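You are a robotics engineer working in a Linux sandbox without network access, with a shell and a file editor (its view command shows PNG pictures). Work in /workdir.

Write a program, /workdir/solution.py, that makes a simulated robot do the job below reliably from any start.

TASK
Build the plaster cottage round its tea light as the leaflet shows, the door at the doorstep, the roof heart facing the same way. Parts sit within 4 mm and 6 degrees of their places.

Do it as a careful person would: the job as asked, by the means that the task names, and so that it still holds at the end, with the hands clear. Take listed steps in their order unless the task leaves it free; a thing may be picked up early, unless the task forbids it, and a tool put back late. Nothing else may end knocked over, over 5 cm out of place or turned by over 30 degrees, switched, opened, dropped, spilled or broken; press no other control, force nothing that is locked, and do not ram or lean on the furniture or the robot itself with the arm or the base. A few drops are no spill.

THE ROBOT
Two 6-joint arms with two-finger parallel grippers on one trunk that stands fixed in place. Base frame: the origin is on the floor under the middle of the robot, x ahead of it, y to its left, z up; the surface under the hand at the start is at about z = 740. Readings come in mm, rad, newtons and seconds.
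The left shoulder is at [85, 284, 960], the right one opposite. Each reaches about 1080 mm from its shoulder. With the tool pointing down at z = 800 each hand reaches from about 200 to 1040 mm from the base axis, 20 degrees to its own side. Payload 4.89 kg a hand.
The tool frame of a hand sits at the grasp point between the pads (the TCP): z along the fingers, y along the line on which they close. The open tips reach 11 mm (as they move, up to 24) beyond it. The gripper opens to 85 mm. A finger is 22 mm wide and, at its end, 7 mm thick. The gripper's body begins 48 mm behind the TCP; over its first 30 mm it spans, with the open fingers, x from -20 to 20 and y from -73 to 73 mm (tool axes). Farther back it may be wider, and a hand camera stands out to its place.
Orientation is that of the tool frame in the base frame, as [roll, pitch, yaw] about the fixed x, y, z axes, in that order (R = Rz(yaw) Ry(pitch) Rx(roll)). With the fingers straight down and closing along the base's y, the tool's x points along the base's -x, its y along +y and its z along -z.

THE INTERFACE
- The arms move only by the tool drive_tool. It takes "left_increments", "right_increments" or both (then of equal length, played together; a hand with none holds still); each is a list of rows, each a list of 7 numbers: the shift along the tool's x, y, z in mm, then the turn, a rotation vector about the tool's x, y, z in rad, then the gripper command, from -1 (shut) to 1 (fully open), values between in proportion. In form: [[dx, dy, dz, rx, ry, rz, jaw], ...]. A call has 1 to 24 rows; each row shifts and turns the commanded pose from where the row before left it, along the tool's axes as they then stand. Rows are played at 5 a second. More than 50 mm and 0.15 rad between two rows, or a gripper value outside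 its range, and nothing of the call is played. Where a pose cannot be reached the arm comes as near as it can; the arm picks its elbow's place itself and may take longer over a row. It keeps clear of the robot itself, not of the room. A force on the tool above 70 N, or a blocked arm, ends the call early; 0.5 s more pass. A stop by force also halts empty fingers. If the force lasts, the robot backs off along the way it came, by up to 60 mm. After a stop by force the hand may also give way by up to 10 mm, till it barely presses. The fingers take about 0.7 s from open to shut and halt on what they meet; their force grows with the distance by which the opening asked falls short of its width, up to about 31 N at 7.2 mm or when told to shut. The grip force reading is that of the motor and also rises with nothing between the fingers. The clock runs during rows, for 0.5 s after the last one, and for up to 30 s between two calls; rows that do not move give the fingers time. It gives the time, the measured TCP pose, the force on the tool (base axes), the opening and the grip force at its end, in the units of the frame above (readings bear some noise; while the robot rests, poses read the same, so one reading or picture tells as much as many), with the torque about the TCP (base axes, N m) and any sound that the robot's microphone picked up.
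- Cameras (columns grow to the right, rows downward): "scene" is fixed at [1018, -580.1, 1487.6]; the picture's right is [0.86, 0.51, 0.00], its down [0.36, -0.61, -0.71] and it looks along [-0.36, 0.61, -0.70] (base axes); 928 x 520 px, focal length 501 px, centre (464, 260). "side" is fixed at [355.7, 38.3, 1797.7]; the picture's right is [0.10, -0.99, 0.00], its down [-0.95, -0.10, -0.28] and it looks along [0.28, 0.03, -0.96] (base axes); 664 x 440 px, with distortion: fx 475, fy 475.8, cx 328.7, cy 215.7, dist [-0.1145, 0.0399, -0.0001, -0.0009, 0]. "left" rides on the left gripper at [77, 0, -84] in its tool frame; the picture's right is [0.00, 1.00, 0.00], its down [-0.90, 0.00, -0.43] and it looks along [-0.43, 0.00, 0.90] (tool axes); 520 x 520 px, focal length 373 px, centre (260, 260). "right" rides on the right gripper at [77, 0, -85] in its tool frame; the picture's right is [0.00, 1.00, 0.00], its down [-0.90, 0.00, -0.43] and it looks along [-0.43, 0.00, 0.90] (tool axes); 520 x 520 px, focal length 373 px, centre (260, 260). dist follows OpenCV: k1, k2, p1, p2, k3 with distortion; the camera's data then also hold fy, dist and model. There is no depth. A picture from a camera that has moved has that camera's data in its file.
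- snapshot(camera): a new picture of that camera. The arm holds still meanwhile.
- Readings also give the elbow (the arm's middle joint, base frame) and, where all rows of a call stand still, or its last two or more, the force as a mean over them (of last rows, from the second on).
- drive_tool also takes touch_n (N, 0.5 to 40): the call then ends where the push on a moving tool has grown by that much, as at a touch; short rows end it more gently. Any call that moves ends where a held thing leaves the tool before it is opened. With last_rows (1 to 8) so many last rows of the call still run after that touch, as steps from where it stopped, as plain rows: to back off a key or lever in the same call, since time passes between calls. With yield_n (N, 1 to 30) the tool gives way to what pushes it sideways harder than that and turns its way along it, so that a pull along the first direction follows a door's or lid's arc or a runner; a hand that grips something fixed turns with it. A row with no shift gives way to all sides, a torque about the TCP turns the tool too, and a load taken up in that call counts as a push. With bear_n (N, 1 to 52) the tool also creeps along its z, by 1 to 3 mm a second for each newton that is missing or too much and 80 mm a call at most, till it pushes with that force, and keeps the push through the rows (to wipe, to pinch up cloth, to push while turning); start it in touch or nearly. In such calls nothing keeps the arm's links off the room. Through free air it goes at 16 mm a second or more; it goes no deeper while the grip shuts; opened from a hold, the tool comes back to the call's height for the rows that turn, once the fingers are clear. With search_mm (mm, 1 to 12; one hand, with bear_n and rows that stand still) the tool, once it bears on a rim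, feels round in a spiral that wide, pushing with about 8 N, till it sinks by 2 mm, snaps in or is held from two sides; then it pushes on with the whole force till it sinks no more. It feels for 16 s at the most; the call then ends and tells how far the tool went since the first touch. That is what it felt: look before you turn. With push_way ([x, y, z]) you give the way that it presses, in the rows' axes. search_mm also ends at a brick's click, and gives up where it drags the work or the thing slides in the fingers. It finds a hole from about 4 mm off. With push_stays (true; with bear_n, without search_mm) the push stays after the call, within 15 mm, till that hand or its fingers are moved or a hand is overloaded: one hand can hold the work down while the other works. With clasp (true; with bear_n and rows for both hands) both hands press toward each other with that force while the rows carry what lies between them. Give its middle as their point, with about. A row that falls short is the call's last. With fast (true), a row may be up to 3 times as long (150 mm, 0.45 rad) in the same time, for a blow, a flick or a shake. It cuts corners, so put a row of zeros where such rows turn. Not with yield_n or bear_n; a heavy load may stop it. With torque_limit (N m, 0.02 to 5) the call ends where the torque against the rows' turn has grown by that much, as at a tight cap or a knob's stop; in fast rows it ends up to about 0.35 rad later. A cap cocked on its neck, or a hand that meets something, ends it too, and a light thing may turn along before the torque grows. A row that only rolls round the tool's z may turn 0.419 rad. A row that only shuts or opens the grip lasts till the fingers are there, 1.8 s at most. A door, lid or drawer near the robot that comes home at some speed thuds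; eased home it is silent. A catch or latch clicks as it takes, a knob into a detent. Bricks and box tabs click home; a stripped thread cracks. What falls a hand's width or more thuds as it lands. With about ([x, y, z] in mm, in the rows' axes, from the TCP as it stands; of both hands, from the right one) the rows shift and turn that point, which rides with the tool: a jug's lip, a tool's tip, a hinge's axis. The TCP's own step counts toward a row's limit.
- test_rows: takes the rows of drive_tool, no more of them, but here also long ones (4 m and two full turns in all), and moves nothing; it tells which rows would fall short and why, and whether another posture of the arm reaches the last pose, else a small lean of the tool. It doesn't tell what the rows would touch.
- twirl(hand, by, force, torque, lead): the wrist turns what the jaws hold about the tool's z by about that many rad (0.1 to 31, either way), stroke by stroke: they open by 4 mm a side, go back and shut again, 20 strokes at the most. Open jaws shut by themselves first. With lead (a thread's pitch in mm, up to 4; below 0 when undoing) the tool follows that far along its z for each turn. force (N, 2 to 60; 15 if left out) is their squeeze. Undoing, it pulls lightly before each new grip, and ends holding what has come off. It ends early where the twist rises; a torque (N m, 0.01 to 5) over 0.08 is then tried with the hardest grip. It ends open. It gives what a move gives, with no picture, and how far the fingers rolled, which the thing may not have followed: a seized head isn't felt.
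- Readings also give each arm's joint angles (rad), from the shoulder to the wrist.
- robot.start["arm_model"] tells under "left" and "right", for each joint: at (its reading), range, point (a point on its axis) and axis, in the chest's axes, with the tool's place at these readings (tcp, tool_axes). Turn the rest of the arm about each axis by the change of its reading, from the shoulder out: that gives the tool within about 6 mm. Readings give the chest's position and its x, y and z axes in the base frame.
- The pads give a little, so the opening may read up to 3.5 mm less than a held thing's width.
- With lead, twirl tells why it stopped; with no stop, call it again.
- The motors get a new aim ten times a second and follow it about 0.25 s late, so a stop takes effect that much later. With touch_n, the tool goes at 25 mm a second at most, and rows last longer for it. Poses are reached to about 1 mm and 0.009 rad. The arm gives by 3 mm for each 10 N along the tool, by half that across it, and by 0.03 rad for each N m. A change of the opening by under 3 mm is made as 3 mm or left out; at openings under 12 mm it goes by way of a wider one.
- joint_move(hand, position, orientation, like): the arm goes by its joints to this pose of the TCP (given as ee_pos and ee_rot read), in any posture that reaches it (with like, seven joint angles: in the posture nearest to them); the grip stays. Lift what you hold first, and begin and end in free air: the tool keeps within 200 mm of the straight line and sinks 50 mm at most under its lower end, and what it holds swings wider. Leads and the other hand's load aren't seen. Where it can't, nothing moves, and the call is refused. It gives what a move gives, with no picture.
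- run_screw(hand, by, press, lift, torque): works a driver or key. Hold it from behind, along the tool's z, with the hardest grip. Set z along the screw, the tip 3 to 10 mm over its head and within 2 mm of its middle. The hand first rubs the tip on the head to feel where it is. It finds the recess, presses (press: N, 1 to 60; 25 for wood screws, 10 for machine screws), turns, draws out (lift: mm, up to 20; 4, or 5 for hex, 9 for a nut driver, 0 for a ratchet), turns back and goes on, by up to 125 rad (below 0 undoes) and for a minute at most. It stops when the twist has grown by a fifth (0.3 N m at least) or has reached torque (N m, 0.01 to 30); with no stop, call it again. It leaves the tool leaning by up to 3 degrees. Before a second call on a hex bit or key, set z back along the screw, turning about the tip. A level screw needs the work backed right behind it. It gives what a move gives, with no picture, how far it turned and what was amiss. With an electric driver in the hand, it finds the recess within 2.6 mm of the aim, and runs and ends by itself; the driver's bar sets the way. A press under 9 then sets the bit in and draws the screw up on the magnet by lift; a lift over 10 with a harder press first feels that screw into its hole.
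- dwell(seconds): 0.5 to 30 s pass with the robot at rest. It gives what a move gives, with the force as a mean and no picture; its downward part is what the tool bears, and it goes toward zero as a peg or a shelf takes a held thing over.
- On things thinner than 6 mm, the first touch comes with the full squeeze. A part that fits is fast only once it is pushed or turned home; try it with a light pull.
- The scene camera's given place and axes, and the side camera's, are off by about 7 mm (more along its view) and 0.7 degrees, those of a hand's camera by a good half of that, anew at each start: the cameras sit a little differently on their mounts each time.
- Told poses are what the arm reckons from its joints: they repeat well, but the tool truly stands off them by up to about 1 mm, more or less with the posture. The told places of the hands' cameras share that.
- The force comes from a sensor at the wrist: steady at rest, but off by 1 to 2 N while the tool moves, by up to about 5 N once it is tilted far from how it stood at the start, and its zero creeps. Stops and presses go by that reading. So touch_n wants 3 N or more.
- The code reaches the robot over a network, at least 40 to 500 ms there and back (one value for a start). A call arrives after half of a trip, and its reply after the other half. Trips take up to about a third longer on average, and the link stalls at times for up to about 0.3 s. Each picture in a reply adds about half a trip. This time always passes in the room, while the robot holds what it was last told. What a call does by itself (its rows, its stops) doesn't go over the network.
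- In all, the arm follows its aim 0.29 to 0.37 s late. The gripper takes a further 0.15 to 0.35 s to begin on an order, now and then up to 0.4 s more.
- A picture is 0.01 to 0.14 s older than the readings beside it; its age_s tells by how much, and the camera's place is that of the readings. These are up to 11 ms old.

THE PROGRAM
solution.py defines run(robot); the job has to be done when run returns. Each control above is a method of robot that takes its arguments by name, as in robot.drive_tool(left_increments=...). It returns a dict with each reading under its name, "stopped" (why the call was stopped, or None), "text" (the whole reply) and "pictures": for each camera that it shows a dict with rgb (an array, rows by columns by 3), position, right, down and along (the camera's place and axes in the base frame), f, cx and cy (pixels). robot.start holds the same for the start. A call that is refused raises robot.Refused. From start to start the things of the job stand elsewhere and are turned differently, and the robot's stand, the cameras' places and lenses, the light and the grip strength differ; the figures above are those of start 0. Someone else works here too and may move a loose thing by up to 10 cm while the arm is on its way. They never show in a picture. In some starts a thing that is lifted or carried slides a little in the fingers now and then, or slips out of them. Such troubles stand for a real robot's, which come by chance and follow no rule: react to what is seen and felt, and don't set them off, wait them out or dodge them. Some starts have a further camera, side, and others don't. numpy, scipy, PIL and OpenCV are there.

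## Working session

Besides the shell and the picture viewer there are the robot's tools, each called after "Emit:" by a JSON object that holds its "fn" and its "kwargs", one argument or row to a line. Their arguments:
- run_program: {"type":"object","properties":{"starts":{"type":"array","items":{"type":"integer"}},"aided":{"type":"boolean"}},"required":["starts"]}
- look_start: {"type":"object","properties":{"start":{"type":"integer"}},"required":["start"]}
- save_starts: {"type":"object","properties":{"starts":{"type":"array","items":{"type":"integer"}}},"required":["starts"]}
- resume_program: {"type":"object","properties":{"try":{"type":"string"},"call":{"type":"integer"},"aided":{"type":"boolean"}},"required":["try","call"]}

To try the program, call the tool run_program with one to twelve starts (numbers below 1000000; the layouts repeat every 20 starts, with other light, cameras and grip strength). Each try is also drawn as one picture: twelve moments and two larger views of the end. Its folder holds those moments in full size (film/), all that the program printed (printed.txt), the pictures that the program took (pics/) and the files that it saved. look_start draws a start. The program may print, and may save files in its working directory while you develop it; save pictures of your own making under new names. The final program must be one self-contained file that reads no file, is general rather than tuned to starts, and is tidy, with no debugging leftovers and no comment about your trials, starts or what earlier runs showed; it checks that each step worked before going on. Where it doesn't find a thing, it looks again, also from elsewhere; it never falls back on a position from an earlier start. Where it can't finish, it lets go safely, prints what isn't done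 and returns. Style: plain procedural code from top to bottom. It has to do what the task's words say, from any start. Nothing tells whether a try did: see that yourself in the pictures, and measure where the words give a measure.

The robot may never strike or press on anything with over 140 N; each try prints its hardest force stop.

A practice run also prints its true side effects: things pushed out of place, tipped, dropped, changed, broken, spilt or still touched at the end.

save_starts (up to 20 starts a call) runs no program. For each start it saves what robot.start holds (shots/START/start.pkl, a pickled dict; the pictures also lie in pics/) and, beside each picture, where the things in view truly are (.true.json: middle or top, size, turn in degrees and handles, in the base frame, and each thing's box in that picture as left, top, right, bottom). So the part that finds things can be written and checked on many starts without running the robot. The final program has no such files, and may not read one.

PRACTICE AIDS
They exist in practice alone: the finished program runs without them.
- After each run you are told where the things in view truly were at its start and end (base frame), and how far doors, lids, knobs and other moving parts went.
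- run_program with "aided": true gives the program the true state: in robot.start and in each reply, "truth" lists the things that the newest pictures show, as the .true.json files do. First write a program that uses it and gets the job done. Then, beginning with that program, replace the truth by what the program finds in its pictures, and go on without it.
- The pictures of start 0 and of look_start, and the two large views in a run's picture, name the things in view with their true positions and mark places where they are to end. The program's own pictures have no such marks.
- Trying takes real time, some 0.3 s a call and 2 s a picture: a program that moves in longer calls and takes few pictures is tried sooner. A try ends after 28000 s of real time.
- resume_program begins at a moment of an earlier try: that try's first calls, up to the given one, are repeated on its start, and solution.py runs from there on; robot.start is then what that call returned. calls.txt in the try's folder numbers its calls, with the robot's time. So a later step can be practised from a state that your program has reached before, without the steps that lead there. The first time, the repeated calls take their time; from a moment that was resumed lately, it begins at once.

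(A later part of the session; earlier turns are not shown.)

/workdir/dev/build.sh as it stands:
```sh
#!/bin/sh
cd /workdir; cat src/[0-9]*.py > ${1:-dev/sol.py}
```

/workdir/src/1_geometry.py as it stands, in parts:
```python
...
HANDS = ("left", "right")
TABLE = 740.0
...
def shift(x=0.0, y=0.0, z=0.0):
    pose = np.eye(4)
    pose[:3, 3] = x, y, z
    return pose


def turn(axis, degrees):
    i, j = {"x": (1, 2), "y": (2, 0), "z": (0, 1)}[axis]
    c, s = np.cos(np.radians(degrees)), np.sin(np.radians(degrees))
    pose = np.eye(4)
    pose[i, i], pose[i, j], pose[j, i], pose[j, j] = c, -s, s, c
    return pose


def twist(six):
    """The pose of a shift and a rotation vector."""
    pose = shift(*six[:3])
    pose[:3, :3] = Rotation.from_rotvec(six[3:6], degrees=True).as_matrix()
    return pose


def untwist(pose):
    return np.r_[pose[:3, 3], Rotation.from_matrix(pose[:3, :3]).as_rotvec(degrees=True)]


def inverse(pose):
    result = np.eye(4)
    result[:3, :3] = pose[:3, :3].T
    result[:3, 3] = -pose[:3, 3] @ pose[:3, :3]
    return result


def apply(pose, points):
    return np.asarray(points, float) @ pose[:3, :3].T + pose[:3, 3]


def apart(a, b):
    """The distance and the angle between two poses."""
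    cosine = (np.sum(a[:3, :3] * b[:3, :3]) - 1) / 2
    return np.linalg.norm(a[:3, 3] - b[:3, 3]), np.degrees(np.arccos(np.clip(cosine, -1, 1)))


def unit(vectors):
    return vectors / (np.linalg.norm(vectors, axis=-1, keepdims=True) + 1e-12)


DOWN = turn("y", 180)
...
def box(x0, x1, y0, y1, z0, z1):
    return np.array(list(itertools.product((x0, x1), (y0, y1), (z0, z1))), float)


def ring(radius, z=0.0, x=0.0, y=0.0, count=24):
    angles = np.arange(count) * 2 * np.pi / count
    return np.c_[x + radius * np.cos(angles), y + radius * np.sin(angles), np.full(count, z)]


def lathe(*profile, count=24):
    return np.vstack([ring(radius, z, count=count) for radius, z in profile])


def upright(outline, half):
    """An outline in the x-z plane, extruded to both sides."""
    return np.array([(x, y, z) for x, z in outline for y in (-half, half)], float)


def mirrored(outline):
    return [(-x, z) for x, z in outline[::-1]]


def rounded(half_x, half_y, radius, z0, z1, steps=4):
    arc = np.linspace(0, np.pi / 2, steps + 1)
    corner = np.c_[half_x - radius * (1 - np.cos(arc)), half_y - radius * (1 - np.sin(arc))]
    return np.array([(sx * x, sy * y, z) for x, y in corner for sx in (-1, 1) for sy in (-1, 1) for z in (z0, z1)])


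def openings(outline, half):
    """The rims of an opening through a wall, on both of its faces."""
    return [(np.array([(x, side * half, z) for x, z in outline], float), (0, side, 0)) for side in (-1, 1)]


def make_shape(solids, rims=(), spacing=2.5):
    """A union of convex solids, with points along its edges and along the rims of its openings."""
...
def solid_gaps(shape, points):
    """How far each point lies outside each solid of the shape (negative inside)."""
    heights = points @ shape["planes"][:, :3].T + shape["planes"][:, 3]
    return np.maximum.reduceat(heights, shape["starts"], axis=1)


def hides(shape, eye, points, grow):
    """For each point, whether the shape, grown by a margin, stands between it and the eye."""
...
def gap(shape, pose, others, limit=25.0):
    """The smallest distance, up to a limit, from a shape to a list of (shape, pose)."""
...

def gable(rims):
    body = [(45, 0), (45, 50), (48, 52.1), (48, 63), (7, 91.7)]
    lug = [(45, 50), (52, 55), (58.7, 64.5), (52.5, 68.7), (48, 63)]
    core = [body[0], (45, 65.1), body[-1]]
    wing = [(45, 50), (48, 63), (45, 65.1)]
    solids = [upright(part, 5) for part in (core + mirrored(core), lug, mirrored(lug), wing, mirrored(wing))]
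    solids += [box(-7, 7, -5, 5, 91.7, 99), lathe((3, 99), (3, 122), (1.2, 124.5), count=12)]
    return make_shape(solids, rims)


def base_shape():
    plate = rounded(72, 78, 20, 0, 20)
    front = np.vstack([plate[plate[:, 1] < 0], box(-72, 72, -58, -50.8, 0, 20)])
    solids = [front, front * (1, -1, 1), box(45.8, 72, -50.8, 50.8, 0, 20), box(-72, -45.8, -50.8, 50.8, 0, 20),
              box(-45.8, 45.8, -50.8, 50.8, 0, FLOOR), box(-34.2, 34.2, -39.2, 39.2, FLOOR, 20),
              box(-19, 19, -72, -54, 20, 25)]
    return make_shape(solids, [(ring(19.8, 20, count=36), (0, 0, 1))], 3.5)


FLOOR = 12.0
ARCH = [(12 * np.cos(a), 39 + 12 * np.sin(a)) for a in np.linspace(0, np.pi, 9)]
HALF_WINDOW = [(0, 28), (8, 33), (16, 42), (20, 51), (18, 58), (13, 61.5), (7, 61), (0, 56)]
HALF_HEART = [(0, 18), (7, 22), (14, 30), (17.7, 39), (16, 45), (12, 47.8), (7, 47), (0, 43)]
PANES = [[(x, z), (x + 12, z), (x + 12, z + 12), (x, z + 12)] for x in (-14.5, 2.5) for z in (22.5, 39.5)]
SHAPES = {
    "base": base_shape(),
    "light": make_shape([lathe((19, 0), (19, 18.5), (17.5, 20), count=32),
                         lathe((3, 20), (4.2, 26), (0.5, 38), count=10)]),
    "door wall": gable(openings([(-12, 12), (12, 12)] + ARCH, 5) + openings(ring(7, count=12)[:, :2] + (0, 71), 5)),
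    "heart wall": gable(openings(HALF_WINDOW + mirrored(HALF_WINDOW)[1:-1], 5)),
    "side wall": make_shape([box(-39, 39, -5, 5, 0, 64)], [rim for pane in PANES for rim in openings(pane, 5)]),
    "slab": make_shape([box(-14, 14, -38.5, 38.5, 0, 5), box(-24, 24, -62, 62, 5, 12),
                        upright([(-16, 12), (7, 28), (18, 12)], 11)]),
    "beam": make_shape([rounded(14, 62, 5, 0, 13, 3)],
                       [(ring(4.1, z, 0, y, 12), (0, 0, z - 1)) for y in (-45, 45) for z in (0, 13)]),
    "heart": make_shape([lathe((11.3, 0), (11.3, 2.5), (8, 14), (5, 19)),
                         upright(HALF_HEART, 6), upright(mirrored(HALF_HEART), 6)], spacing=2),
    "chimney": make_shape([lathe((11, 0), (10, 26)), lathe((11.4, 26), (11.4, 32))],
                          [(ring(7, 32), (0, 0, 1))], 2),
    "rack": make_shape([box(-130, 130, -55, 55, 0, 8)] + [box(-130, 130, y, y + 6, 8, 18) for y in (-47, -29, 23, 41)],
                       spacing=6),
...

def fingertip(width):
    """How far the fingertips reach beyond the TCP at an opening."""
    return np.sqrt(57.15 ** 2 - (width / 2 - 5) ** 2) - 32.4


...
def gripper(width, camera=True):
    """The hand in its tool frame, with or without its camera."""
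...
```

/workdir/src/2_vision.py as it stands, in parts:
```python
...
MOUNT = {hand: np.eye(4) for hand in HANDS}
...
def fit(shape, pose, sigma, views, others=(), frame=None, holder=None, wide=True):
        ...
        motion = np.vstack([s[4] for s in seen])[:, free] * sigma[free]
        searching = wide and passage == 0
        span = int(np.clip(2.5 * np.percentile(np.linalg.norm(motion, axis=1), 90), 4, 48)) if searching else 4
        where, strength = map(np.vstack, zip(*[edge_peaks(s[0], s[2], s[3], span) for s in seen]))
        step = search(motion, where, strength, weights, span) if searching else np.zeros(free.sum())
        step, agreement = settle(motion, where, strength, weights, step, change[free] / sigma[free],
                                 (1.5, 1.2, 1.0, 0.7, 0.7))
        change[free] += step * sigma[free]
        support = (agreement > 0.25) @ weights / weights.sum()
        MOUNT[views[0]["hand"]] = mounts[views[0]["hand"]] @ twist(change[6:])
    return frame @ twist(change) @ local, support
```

```bash
cd /workdir; python3 - <<'E'
s=open('src/1_geometry.py').read()
a=s.index('def gable(rims):'); b=s.index('def fingertip')
s=s[:a]+'''def gable(rims):
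    core = [(45, 0), (45, 65.6), (7, 92.1)]
    lug = [(45, 50), (52.2, 55.3), (58.8, 64.6), (52, 69), (48.1, 63.4)]
    wing = [(45, 50), (48.1, 63.4), (45, 65.6)]
    solids = [upright(part, 5) for part in (core + mirrored(core), lug, mirrored(lug), wing, mirrored(wing))]
    return make_shape(solids + [box(-7, 7, -5, 5, 92.1, RIDGE), DOWEL], rims)


def base_shape():
    plate = rounded(72, 78, 20, 0, 20, 5)
    front = np.vstack([plate[plate[:, 1] < 0], box(-72, 72, -58, -50.8, 0, 20)])
    solids = [front, front * (1, -1, 1), box(45.8, 72, -50.8, 50.8, 0, 20), box(-72, -45.8, -50.8, 50.8, 0, 20),
              box(-45.8, 45.8, -50.8, 50.8, 0, FLOOR), box(-34.2, 34.2, -39.2, 39.2, FLOOR, 20),
              box(-18.8, 18.8, -72, -54, 20, 24.6)]
    return make_shape(solids, [(ring(20, 20, count=36), (0, 0, 1))], 3.5)


FLOOR, RIDGE = 12.0, 99.1
DOWEL = lathe((3, RIDGE), (3, 122.5), (2, 124.5), count=12)
ARCH = [(12 * np.cos(a), 39 + 12 * np.sin(a)) for a in np.linspace(0, np.pi, 9)]
HALF_WINDOW = [(0, 28), (8, 33), (16, 42), (20, 51), (18, 58), (13, 61.5), (7, 61), (0, 56)]
HALF_HEART = [(0, 17.3), (7.2, 21.6), (14.3, 29.9), (17.4, 36.4), (17.9, 40.8), (16.4, 44.9), (13.6, 47.4),
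              (10.3, 47.9), (6.2, 46.4), (0, 42.9)]
PANES = [[(x, z), (x + 12, z), (x + 12, z + 12), (x, z + 12)] for x in (-14.5, 2.5) for z in (22.5, 39.5)]
SHAPES = {
    "base": base_shape(),
    "light": make_shape([lathe((19, 0), (19, 19.6), count=32),
                         lathe((3.1, 19.6), (4.6, 26), (3.1, 32), (0.5, 37.8), count=10)]),
    "door wall": gable(openings([(-12, 12), (12, 12)] + ARCH, 5) + openings(ring(7, count=12)[:, :2] + (0, 71), 5)),
    "heart wall": gable(openings(HALF_WINDOW + mirrored(HALF_WINDOW)[1:-1], 5)),
    "side wall": make_shape([box(-39, 39, -5, 5, 0, 64)], [rim for pane in PANES for rim in openings(pane, 5)]),
    "slab": make_shape([box(-14, 14, -38.5, 38.5, 0, 5), box(-23.85, 23.85, -61.8, 61.8, 5, 11.5),
                        upright([(-16.6, 11.5), (7.1, 28.3), (18.7, 11.5)], 10.9)]),
    "beam": make_shape([rounded(14, 62.1, 5, 0, 13, 3)],
                       [(ring(4.2, z, 0, y, 12), (0, 0, z - 1)) for y in (-45, 45) for z in (0, 13)]),
    "heart": make_shape([lathe((11.5, 0), (11.5, 2.8), (8.2, 14), (5.2, 19)),
                         upright(HALF_HEART, 5.9), upright(mirrored(HALF_HEART), 5.9)], spacing=2),
    "chimney": make_shape([lathe((11, 0), (9.7, 27)), lathe((12, 27), (12, 32.1))], [(ring(7, 32.1), (0, 0, 1))], 2),
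    "dowel": make_shape([DOWEL], spacing=1),
    "rack": make_shape([box(-130, 130, -55, 55, 0, 8)] + [box(-130, 130, y, y + 6, 8, 18) for y in (-47, -29, 23, 41)],
                       spacing=6),
    "leaflet": make_shape([upright([(-96.5, 0), (-96.5, 3.5), (47, 265), (96.5, 0)], 210.5)], spacing=6),
    "table": make_shape([box(0, 2000, -2000, 2000, -100, 0)], spacing=4000),
}


'''+s[b:]
open('src/1_geometry.py','w').write(s)
s=open('src/2_vision.py').read()
s=s.replace("support = (agreement > 0.25) @ weights / weights.sum()","support = np.clip(agreement / 0.3 - 0.5, 0, 1) @ weights / weights.sum()")
open('src/2_vision.py','w').write(s)
E
cat > src/3_arm.py <<'E'
# ---------------------------------------------------------------- the arms

STATE = {"robot": None, "reading": None, "clutter": None}
AIM, JAW, PIVOT, LENS, HELD = {}, {}, {}, {}, {}
THINGS = []
PARKED = {"left": shift(360, 400, 1100) @ DOWN, "right": shift(360, -400, 1100) @ DOWN}
CELL, GRID_CORNER, GRID_SIZE = 3.0, np.array([300.0, -660.0]), (300, 460)
LAYERS = np.r_[np.arange(3, 64, 6), 80, 100, 130, 160, 200, 240, 280]


def other_hand(hand):
    return HANDS[1 - HANDS.index(hand)]


def reading(hand, name):
    return np.array(STATE["reading"][f"{hand}_{name}"], float)


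def tool_pose(hand):
    pose = shift(*reading(hand, "ee_pos"))
    pose[:3, :3] = Rotation.from_euler("xyz", reading(hand, "ee_rot")).as_matrix()
    return pose


def told_camera(picture):
    pose = shift(*picture["position"])
    pose[:3, :3] = Rotation.from_matrix(np.c_[picture["right"], picture["down"], picture["along"]]).as_matrix()
    return pose


def take_view(hand):
    picture = STATE["robot"].snapshot(camera=hand)["pictures"][hand]
    camera = told_camera(picture)
    return {"hand": hand, "image": np.asarray(picture["rgb"], np.float32), "camera": camera, "f": picture["f"],
            "centre": np.array([picture["cx"], picture["cy"]]) - 0.5, "tool": camera @ inverse(LENS[hand]),
            "width": float(np.clip(reading(hand, "gripper_width"), 0, 85))}


def posture(hand, pose):
    """How far the arm is stretched at a tool pose, its heading, its wrist's roll and points on its links."""
    side, pointing = (1 if hand == "left" else -1), pose[:3, 2]
    wrist = pose[:3, 3] - 242 * pointing
    x, y, _ = wrist - PIVOT[hand]
    heading = np.arctan2(y, x) + side * np.arcsin(134 / max(np.hypot(x, y), 150))
    across = np.array([-np.sin(heading), np.cos(heading), 0])
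    link = unit(np.cross(pointing, across))
    roll = np.arctan2(np.cross(link, pose[:3, 0]) @ pointing, -link @ pose[:3, 0])
    end = wrist - 100 * link + side * 134 * across - PIVOT[hand]
    stretch = np.linalg.norm(end)
    along = min(425, (stretch ** 2 + 425 ** 2 - 392 ** 2) / (2 * stretch))
    elbow = (along * end + np.sqrt(425 ** 2 - along ** 2) * np.cross(end, across)) / stretch
    joints = np.vstack([wrist - 20 * pointing, wrist - 100 * link, wrist - 100 * link + side * 60 * across,
                        PIVOT[hand] + np.linspace(end, elbow, 6)])
    return stretch, np.degrees(heading), np.degrees(roll), joints


def strain(hand, pose):
    """Zero for an easy pose, growing towards the arm's limits, infinite beyond them."""
    stretch, _, roll, _ = posture(hand, pose)
    if not 230 < stretch < 810 or abs(roll) > 163 or pose[2, 2] > -0.3:
        return np.inf
    return max(0, stretch - 750) / 20 + max(0, abs(roll) - 125) / 20


def solids(*left_out):
    """Shape and pose of each known thing that is not in a hand."""
    left_out += tuple(hold["thing"] for hold in HELD.values())
    return [(SHAPES[thing["kind"]], thing["pose"]) for thing in THINGS if not any(thing is t for t in left_out)]


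def clutter_gap(points):
    """The level distance from points to whatever else stands on or around the table."""
    if STATE["clutter"] is None:
        return np.inf
    i, j = np.clip(np.rint((points[:, :2] - GRID_CORNER) / CELL).astype(int), 0, np.array(GRID_SIZE) - 1).T
    layer = np.clip(np.searchsorted(LAYERS, points[:, 2] - TABLE - 15), 0, len(LAYERS) - 1)
    return STATE["clutter"][layer, i, j].min()


def room(hand, pose, width, others, load=None, limit=25.0):
    """The clearance, up to a limit, of the arm, the hand and its load (shape, pose in the hand)."""
    others = others + [(SHAPES["table"], shift(z=TABLE))]
    joints = posture(hand, pose)[3]
    limit = min([limit, clutter_gap(joints) - 50]
                + [solid_gaps(shape, apply(inverse(seat), joints)).min() - 55 for shape, seat in others])
    others = others + [(gripper(85), PARKED[other_hand(hand)])]
    for shape, seat in [(gripper(round(width)), np.eye(4))] + ([load] if load else []):
        limit = gap(shape, pose @ seat, others, min(limit, clutter_gap(apply(pose @ seat, shape["points"]))))
    return limit


def between(hand, start, goal, step):
    """Poses from start to goal, at most a step apart, that keep the wrist within its range."""
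    ends = []
    for pose in (start, goal):
        _, heading, roll, _ = posture(hand, pose)
        *_, z, w = Rotation.from_matrix((pose @ DOWN)[:3, :3]).as_quat()
        yaw = heading + roll + (np.degrees(2 * np.arctan2(z, w)) - heading - roll + 180) % 360 - 180
        ends.append(np.r_[pose[:3, 3], yaw, untwist(turn("z", -yaw) @ pose @ DOWN)[3:5]])
    change = ends[1] - ends[0]
    count = np.ceil(max(np.linalg.norm(change[:3]) / step, np.linalg.norm(change[3:]) / min(8.0, step / 3), 1))
    return [shift(*v[:3]) @ turn("z", v[3]) @ twist([0, 0, 0, v[4], v[5], 0]) @ DOWN
            for v in np.linspace(*ends, int(count) + 1)[1:]]


def drive(hand, poses, **options):
    """Plays the poses as rows; tells whether all of them were played."""
    rows = []
    for before, after in zip([AIM[hand]] + poses, poses):
        row = untwist(inverse(before) @ after)
        rows.append([float(v) for v in (*row[:3], *np.radians(row[3:]), JAW[hand] / 42.5 - 1)])
    for first in range(0, len(rows), 24):
        STATE["reading"] = STATE["robot"].drive_tool(**{hand + "_increments": rows[first:first + 24]}, **options)
        if STATE["reading"]["stopped"]:
            AIM[hand] = tool_pose(hand)
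            return False
    AIM[hand] = poses[-1]
    return True


def set_jaw(hand, width):
    JAW[hand] = float(np.clip(width, 0, 85))
    drive(hand, [AIM[hand]] * 3)


def move(hand, goal, step, **options):
    """A straight move that ends at rest."""
    return drive(hand, between(hand, AIM[hand], goal, step) + [goal], **options)


def load_of(hand):
    return (SHAPES[HELD[hand]["thing"]["kind"]], HELD[hand]["pose"]) if hand in HELD else None


def lifted_way(hand, corners, clearance, margin):
    """The way along the corners, raised just as far as it must be to stay clear; None if that fails."""
    way = corners[:1] + [pose for a, b in zip(corners, corners[1:]) for pose in between(hand, a, b, 22)]
    lifts = []
    for pose in way:
        lifts.append(next((lift for lift in range(0, 320, 15) if clearance(shift(z=lift) @ pose) >= margin), None))
        if lifts[-1] is None:
            return None
    lifts = ndimage.maximum_filter1d(lifts, 3)
    lifts = np.max(lifts - 18 * np.abs(np.subtract.outer(range(len(way)), range(len(way)))), axis=1)
    way = [shift(z=lift) @ pose for lift, pose in zip(lifts, way)]
    if any(strain(hand, pose) == np.inf for pose in way[1:]) or any(
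            clearance(pose) < margin - 4 for pose, lift in zip(way, lifts) if lift):
        return None
    return between(hand, corners[0], way[0], 20) + way + between(hand, way[-1], corners[-1], 15)


def route(hand, start, goal):
    """A clear way between two poses in free air, or None."""
    others, load = solids(), load_of(hand)
    width = HELD[hand]["grasp"]["width"] if load else JAW[hand]
    clearance = functools.partial(room, hand, width=width, others=others, load=load)
    margin = max(2, min(22, clearance(start), clearance(goal)) - 1)
    halfway = between(hand, start, goal, 10)
    halfway = halfway[len(halfway) // 2]
    ways = ([], [shift(x=-120) @ halfway], [shift(x=-120, z=20) @ start], [shift(x=-120, z=20) @ goal],
            [shift(x=-200, z=60) @ start, shift(x=-200, z=60) @ goal])
    for via in ways:
        way = lifted_way(hand, [start] + via + [goal], clearance, margin)
        if way:
            return way
    return None


def travel(hand, goal):
    """Takes the hand to a pose in free air, with the other hand out of the way; tells whether it arrived."""
    idle = other_hand(hand)
    for mover, target in ((idle, PARKED[idle]), (hand, goal)):
        if max(apart(AIM[mover], target)) < 0.1:
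            continue
        way = route(mover, AIM[mover], target)
        if way is None or not drive(mover, way + [target]):
            return False
        if max(apart(tool_pose(mover), target)) > 2.5:
            AIM[mover] = tool_pose(mover)
            if max(apart(AIM[mover], target)) > 15 or not move(mover, target, 10):
                return False
    return True


def wake(robot):
    STATE.update(robot=robot, reading=robot.start, clutter=None)
    THINGS.clear()
    HELD.clear()
    for hand in HANDS:
        AIM[hand], JAW[hand], MOUNT[hand] = tool_pose(hand), 85.0, np.eye(4)
        PIVOT[hand] = np.add(robot.start["chest position"], robot.start["arm_model"][hand]["point"][0])
        LENS[hand] = inverse(AIM[hand]) @ told_camera(robot.start["pictures"][hand])


SURVEY = {"right": [(470, -300, 20, 0), (620, -250, 140, 0), (760, -320, 0, 10), (760, -60, 0, 10),
                    (740, -40, -100, 0), (500, -40, -70, 0)],
          "left": [(470, 120, 30, 0), (740, 120, -30, 10), (700, 180, 100, 0), (760, 360, -10, 10),
                   (640, 300, -140, 0), (450, 330, -10, 0)]}


def survey_pose(x, y, yaw, pitch):
    return shift(x, y, TABLE + 360) @ turn("z", yaw) @ turn("y", -pitch) @ DOWN


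E
dev/build.sh; cat > dev/t3.py <<'E'
from tl import *
s=pickle.load(open('shots/7/start.pkl','rb')); print(s.keys())
class R: start=s
wake(R); print(PIVOT,LENS)
for h in HANDS:
    st,hd,ro,j=posture(h,AIM[h]); print(st,hd,ro,j[-1],s[h+'_elbow'],np.degrees(s[h+'_joint angles']))
g=np.stack(np.meshgrid(np.arange(300,1150,10.),np.arange(-600,660,10.),[740.],indexing='ij'),-1).reshape(-1,3)
D=[]
for h in HANDS:
    for p in SURVEY[h]:
        T=survey_pose(*p); print(h,p,strain(h,T),posture(h,T)[:3])
        C=T@LENS[h]; q=apply(inverse(C),g); uv=q[:,:2]/q[:,2:]*373; ok=(np.abs(uv)<255).all(1)
        ok&=~hides(gripper(85,False),LENS[h][:3,3],apply(inverse(T),g),1)
        d=(g-C[:3,3]); d=d[:,:2]/-d[:,2:]; d[~ok]=np.nan; D.append(d)
D=np.array(D); n=(~np.isnan(D[...,0])).sum(0).reshape(85,-1)
sp=np.nan_to_num(np.nanmax(np.nan_to_num(np.linalg.norm(D[:,None]-D[None],axis=-1)),axis=(0,1))).reshape(85,-1)
for i in range(84,-1,-4): print('%5d'%(300+10*i),' '.join('%d'%v for v in n[i,::-4]),'  ',' '.join('%d'%min(9,v*10) for v in sp[i,::-4]))
t=time.time(); w=route('right',AIM['right'],survey_pose(760,-320,140,10)); print(len(w),time.time()-t)
E
python3 dev/t3.py
```

```text
dict_keys(['stopped', 'text', 'time', 'left_ee_pos', 'left_ee_rot', 'left_force', 'left_torque', 'left_gripper_width', 'left_finger_force', 'left_joint angles', 'left_elbow', 'right_ee_pos', 'right_ee_rot', 'right_force', 'right_torque', 'right_gripper_width', 'right_finger_force', 'right_joint angles', 'right_elbow', 'chest position', 'chest axes', 'pictures', 'arm_model'])
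{'left': array([ 59.9, 420. , 959.8]), 'right': array([  59.9, -420. ,  959.8])} {'left': array([[ -0.  ,  -0.9 ,  -0.43,  77.7 ],
       [  1.  ,   0.  ,  -0.  ,   0.4 ],
       [  0.  ,  -0.43,   0.9 , -85.  ],
       [  0.  ,   0.  ,   0.  ,   1.  ]]), 'right': array([[ -0.  ,  -0.9 ,  -0.43,  77.43],
       [  1.  ,  -0.  ,  -0.  ,   1.09],
       [ -0.  ,  -0.43,   0.9 , -84.56],
       [  0.  ,   0.  ,   0.  ,   1.  ]])}
592.1291041436936 10.102234920959592 -10.06828010355796 [ 210.67  446.86 1356.25] [212.0, 440.0, 1356.1] [-10.08  21.08   0.    87.2  108.29  90.01 -10.08]
578.3696685649718 19.41510174512267 -19.323820228908083 [ 138.09 -392.44 1376.64] [136.0, -385.9, 1377.2] [ 19.42  11.29   0.    89.9  101.3   90.01  19.31]
left (470, 120, 30, 0) 0.0 (np.float64(546.1475414636527), np.float64(-20.895685141057072), np.float64(50.89568514105707))
left (740, 120, -30, 10) 0.0 (np.float64(692.2021802185228), np.float64(-12.421112008944808), np.float64(-17.32792575170022))
left (700, 180, 100, 0) 0.0 (np.float64(686.570039584945), np.float64(-9.248958256380908), np.float64(109.2489582563809))
left (760, 360, -10, 10) 0.0 (np.float64(657.1217988400927), np.float64(7.125065975319624), np.float64(-16.87979632584863))
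left (640, 300, -140, 0) 0.8193183951036446 (np.float64(611.2540190257637), np.float64(1.3863679020728892), np.float64(-141.3863679020729))
left (450, 330, -10, 0) 0.0 (np.float64(472.17334855201693), np.float64(6.563465141350323), np.float64(-16.563465141350324))
right (470, -300, 20, 0) 0.0 (np.float64(489.44314088351916), np.float64(-1.9662210822124262), np.float64(21.966221082212424))
right (620, -250, 140, 0) 0.567508081878573 (np.float64(605.620065142027), np.float64(3.6498383624285244), np.float64(136.35016163757146))
right (760, -320, 0, 10) 0.0 (np.float64(660.9355130524085), np.float64(-2.973279907703385), np.float64(2.928188322279404))
right (760, -60, 0, 10) 0.0 (np.float64(734.7864769886721), np.float64(18.39021452774559), np.float64(-18.129230211277488))
right (740, -40, -100, 0) 0.9566894009371708 (np.float64(769.1337880187434), np.float64(19.28966185082964), np.float64(-119.28966185082965))
right (500, -40, -70, 0) 0.0 (np.float64(602.5350040661045), np.float64(27.48466414176339), np.float64(-97.48466414176337))
 1140 1 1 1 0 1 1 1 1 2 3 2 3 2 3 4 3 3 2 2 4 4 3 3 4 3 3 3 3 2 1 0 0    0 0 0 0 0 0 0 0 9 9 4 8 4 9 9 9 9 5 5 9 9 9 9 9 9 9 9 9 6 0 0 0
 1100 1 1 1 1 2 2 2 2 3 4 4 4 3 3 4 3 3 3 3 4 5 4 4 4 3 4 4 2 1 1 0 0    0 0 0 0 6 6 6 6 9 9 9 9 8 9 9 9 9 9 9 9 9 9 9 9 9 9 9 6 0 0 0 0
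 1060 1 1 1 1 2 2 2 3 5 5 5 5 5 4 4 3 4 5 5 5 4 4 4 4 4 4 3 3 1 1 1 1    0 0 0 0 6 6 6 8 9 9 9 9 9 9 9 9 9 9 9 9 9 9 9 9 9 9 8 8 0 0 0 0
 1020 1 1 2 2 3 3 3 3 4 5 5 5 5 4 4 6 7 7 6 5 5 5 5 5 4 4 3 3 1 1 1 1    0 0 6 6 9 8 8 8 8 9 9 9 9 9 9 9 9 9 9 9 9 9 9 9 9 9 8 8 0 0 0 0
  980 1 1 2 2 4 4 4 4 5 6 6 6 7 6 5 6 7 7 6 5 5 5 6 5 4 4 2 1 1 1 1 1    0 0 6 6 9 9 9 9 9 9 9 9 9 9 9 9 9 9 9 9 9 9 9 9 9 9 6 0 0 0 0 0
  940 1 1 2 2 4 4 4 4 5 5 6 6 6 7 6 6 7 8 5 5 5 6 6 4 4 3 2 2 3 3 3 1    0 0 8 8 9 9 9 9 9 9 9 9 9 9 9 9 9 9 9 9 9 9 9 9 9 8 6 9 9 9 8 0
  900 2 2 2 2 2 4 4 4 5 5 6 7 6 7 6 6 7 6 6 6 6 6 5 4 4 4 2 3 3 3 4 2    8 8 8 8 8 9 9 9 9 9 9 9 9 9 9 9 9 9 9 9 9 9 9 9 9 9 9 9 9 8 9 8
  860 2 2 2 2 2 3 4 4 5 5 7 7 7 7 6 6 6 6 7 7 7 7 5 5 5 5 4 4 3 4 4 3    5 8 8 8 8 8 9 9 9 9 9 9 9 9 9 9 9 9 9 9 9 9 9 9 9 9 9 9 8 9 9 8
  820 2 4 3 3 3 4 4 4 5 6 6 7 7 7 7 6 5 7 8 7 7 7 6 5 5 6 4 3 3 4 4 3    9 9 8 8 8 9 9 9 9 9 9 9 9 9 9 9 9 9 9 9 9 9 9 9 9 9 9 8 8 9 9 8
  780 2 4 4 3 3 4 4 4 6 6 6 7 7 7 8 7 8 7 8 7 7 6 6 7 6 4 4 3 4 4 4 3    9 9 9 8 8 9 9 9 9 9 9 9 9 9 9 9 9 9 9 9 9 9 9 9 9 9 9 8 9 9 9 8
  740 1 3 3 3 3 4 4 5 5 5 6 6 7 7 9 8 7 8 8 8 7 7 7 7 6 4 4 4 4 4 4 2    0 9 9 8 8 9 9 9 9 9 9 9 9 9 9 9 9 9 9 9 9 9 9 9 9 9 9 9 9 9 9 6
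  700 1 2 2 2 4 5 5 5 5 5 5 6 8 9 8 8 7 8 10 10 7 7 7 6 6 5 4 4 4 4 4 2    0 9 9 9 9 9 9 9 9 9 9 9 9 9 9 9 9 9 9 9 9 9 9 9 9 9 9 9 9 9 9 6
  660 1 2 2 2 3 3 4 4 4 4 5 5 8 9 7 7 6 7 8 7 6 5 4 4 4 4 4 4 3 3 3 2    0 9 9 9 9 9 9 9 9 9 9 9 9 9 9 9 9 9 9 9 9 9 9 9 9 9 9 9 9 9 9 6
  620 1 2 2 3 3 3 4 4 4 4 5 5 5 8 8 9 7 7 8 7 5 5 5 4 4 4 4 4 4 3 3 2    0 9 9 9 9 9 9 9 9 9 9 9 9 9 9 9 9 9 9 9 9 9 9 9 9 9 9 9 9 9 9 6
  580 1 3 4 3 3 3 3 4 4 4 4 4 4 7 7 8 8 7 6 5 4 4 4 4 4 4 4 4 4 4 3 2    0 9 9 9 9 9 9 9 9 9 9 9 9 9 9 9 9 9 9 9 9 9 9 9 9 9 9 9 9 9 9 6
  540 1 2 3 4 4 4 4 4 4 4 4 4 4 6 7 8 8 7 5 5 5 4 4 4 4 4 4 4 4 4 3 2    0 9 9 9 9 9 9 9 9 9 9 9 9 9 9 9 9 9 9 9 9 9 9 9 9 9 9 9 9 9 9 6
  500 1 2 2 4 4 4 4 4 4 4 4 4 4 4 7 8 8 6 6 5 5 4 3 3 4 4 4 4 4 3 3 2    0 9 9 9 9 9 9 9 9 9 9 9 9 9 9 9 9 9 9 9 9 9 8 8 9 9 9 9 9 9 9 6
  460 1 2 2 3 4 4 3 3 4 4 4 4 5 5 6 6 7 6 6 6 6 4 3 3 3 3 4 4 4 3 3 2    0 9 9 9 9 9 8 8 9 9 9 9 9 9 9 9 9 9 9 9 9 9 8 8 8 8 9 9 9 9 9 6
  420 1 2 2 2 2 3 3 4 4 4 5 5 5 5 4 5 5 5 6 5 5 5 5 3 3 3 3 2 3 2 3 2    0 9 9 9 7 8 8 9 9 9 9 9 9 9 9 9 9 9 9 9 9 9 9 8 8 8 8 6 9 9 9 6
  380 1 1 1 1 2 2 3 4 5 5 5 5 4 4 4 5 4 4 4 4 5 5 5 5 3 2 2 2 1 1 1 1    0 0 0 0 7 7 8 9 9 9 9 9 9 9 9 9 9 9 9 9 9 9 9 9 8 6 6 6 0 0 0 0
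  340 1 0 0 1 1 2 3 5 5 5 4 4 4 4 4 3 3 3 4 4 4 4 5 5 5 3 1 1 0 0 0 0    0 0 0 0 0 7 9 9 9 9 9 9 9 9 9 9 9 9 9 9 9 9 9 9 9 8 0 0 0 0 0 0
  300 0 0 0 0 0 2 2 3 2 3 4 4 4 4 3 2 3 3 4 4 4 4 3 2 3 2 2 1 0 0 0 0    0 0 0 0 0 5 5 9 9 9 9 9 9 9 9 9 9 9 9 9 9 9 9 8 8 8 8 0 0 0 0 0
23 0.028339862823486328
```

```bash
cd /workdir; cat > dev/e5.py <<'E'
import pickle
def run(robot):
    wake(robot)
    views=[]; truth=[]
    for hand in HANDS: move(hand, shift(z=TABLE+360-AIM[hand][2,3])@AIM[hand], 40)
    for hand in ("right","left"):
        for p in SURVEY[hand]:
            ok=travel(hand,survey_pose(*p)); print(hand,p,ok,apart(tool_pose(hand),AIM[hand]),STATE['reading']['time'],STATE['reading']['stopped'])
            v=take_view(hand); v['image']=v['image'].astype(np.uint8); views.append(v)
    pickle.dump(views,open('views.pkl','wb'))
E
cat dev/sol.py dev/e5.py > solution.py
```

```text
(no output)
```

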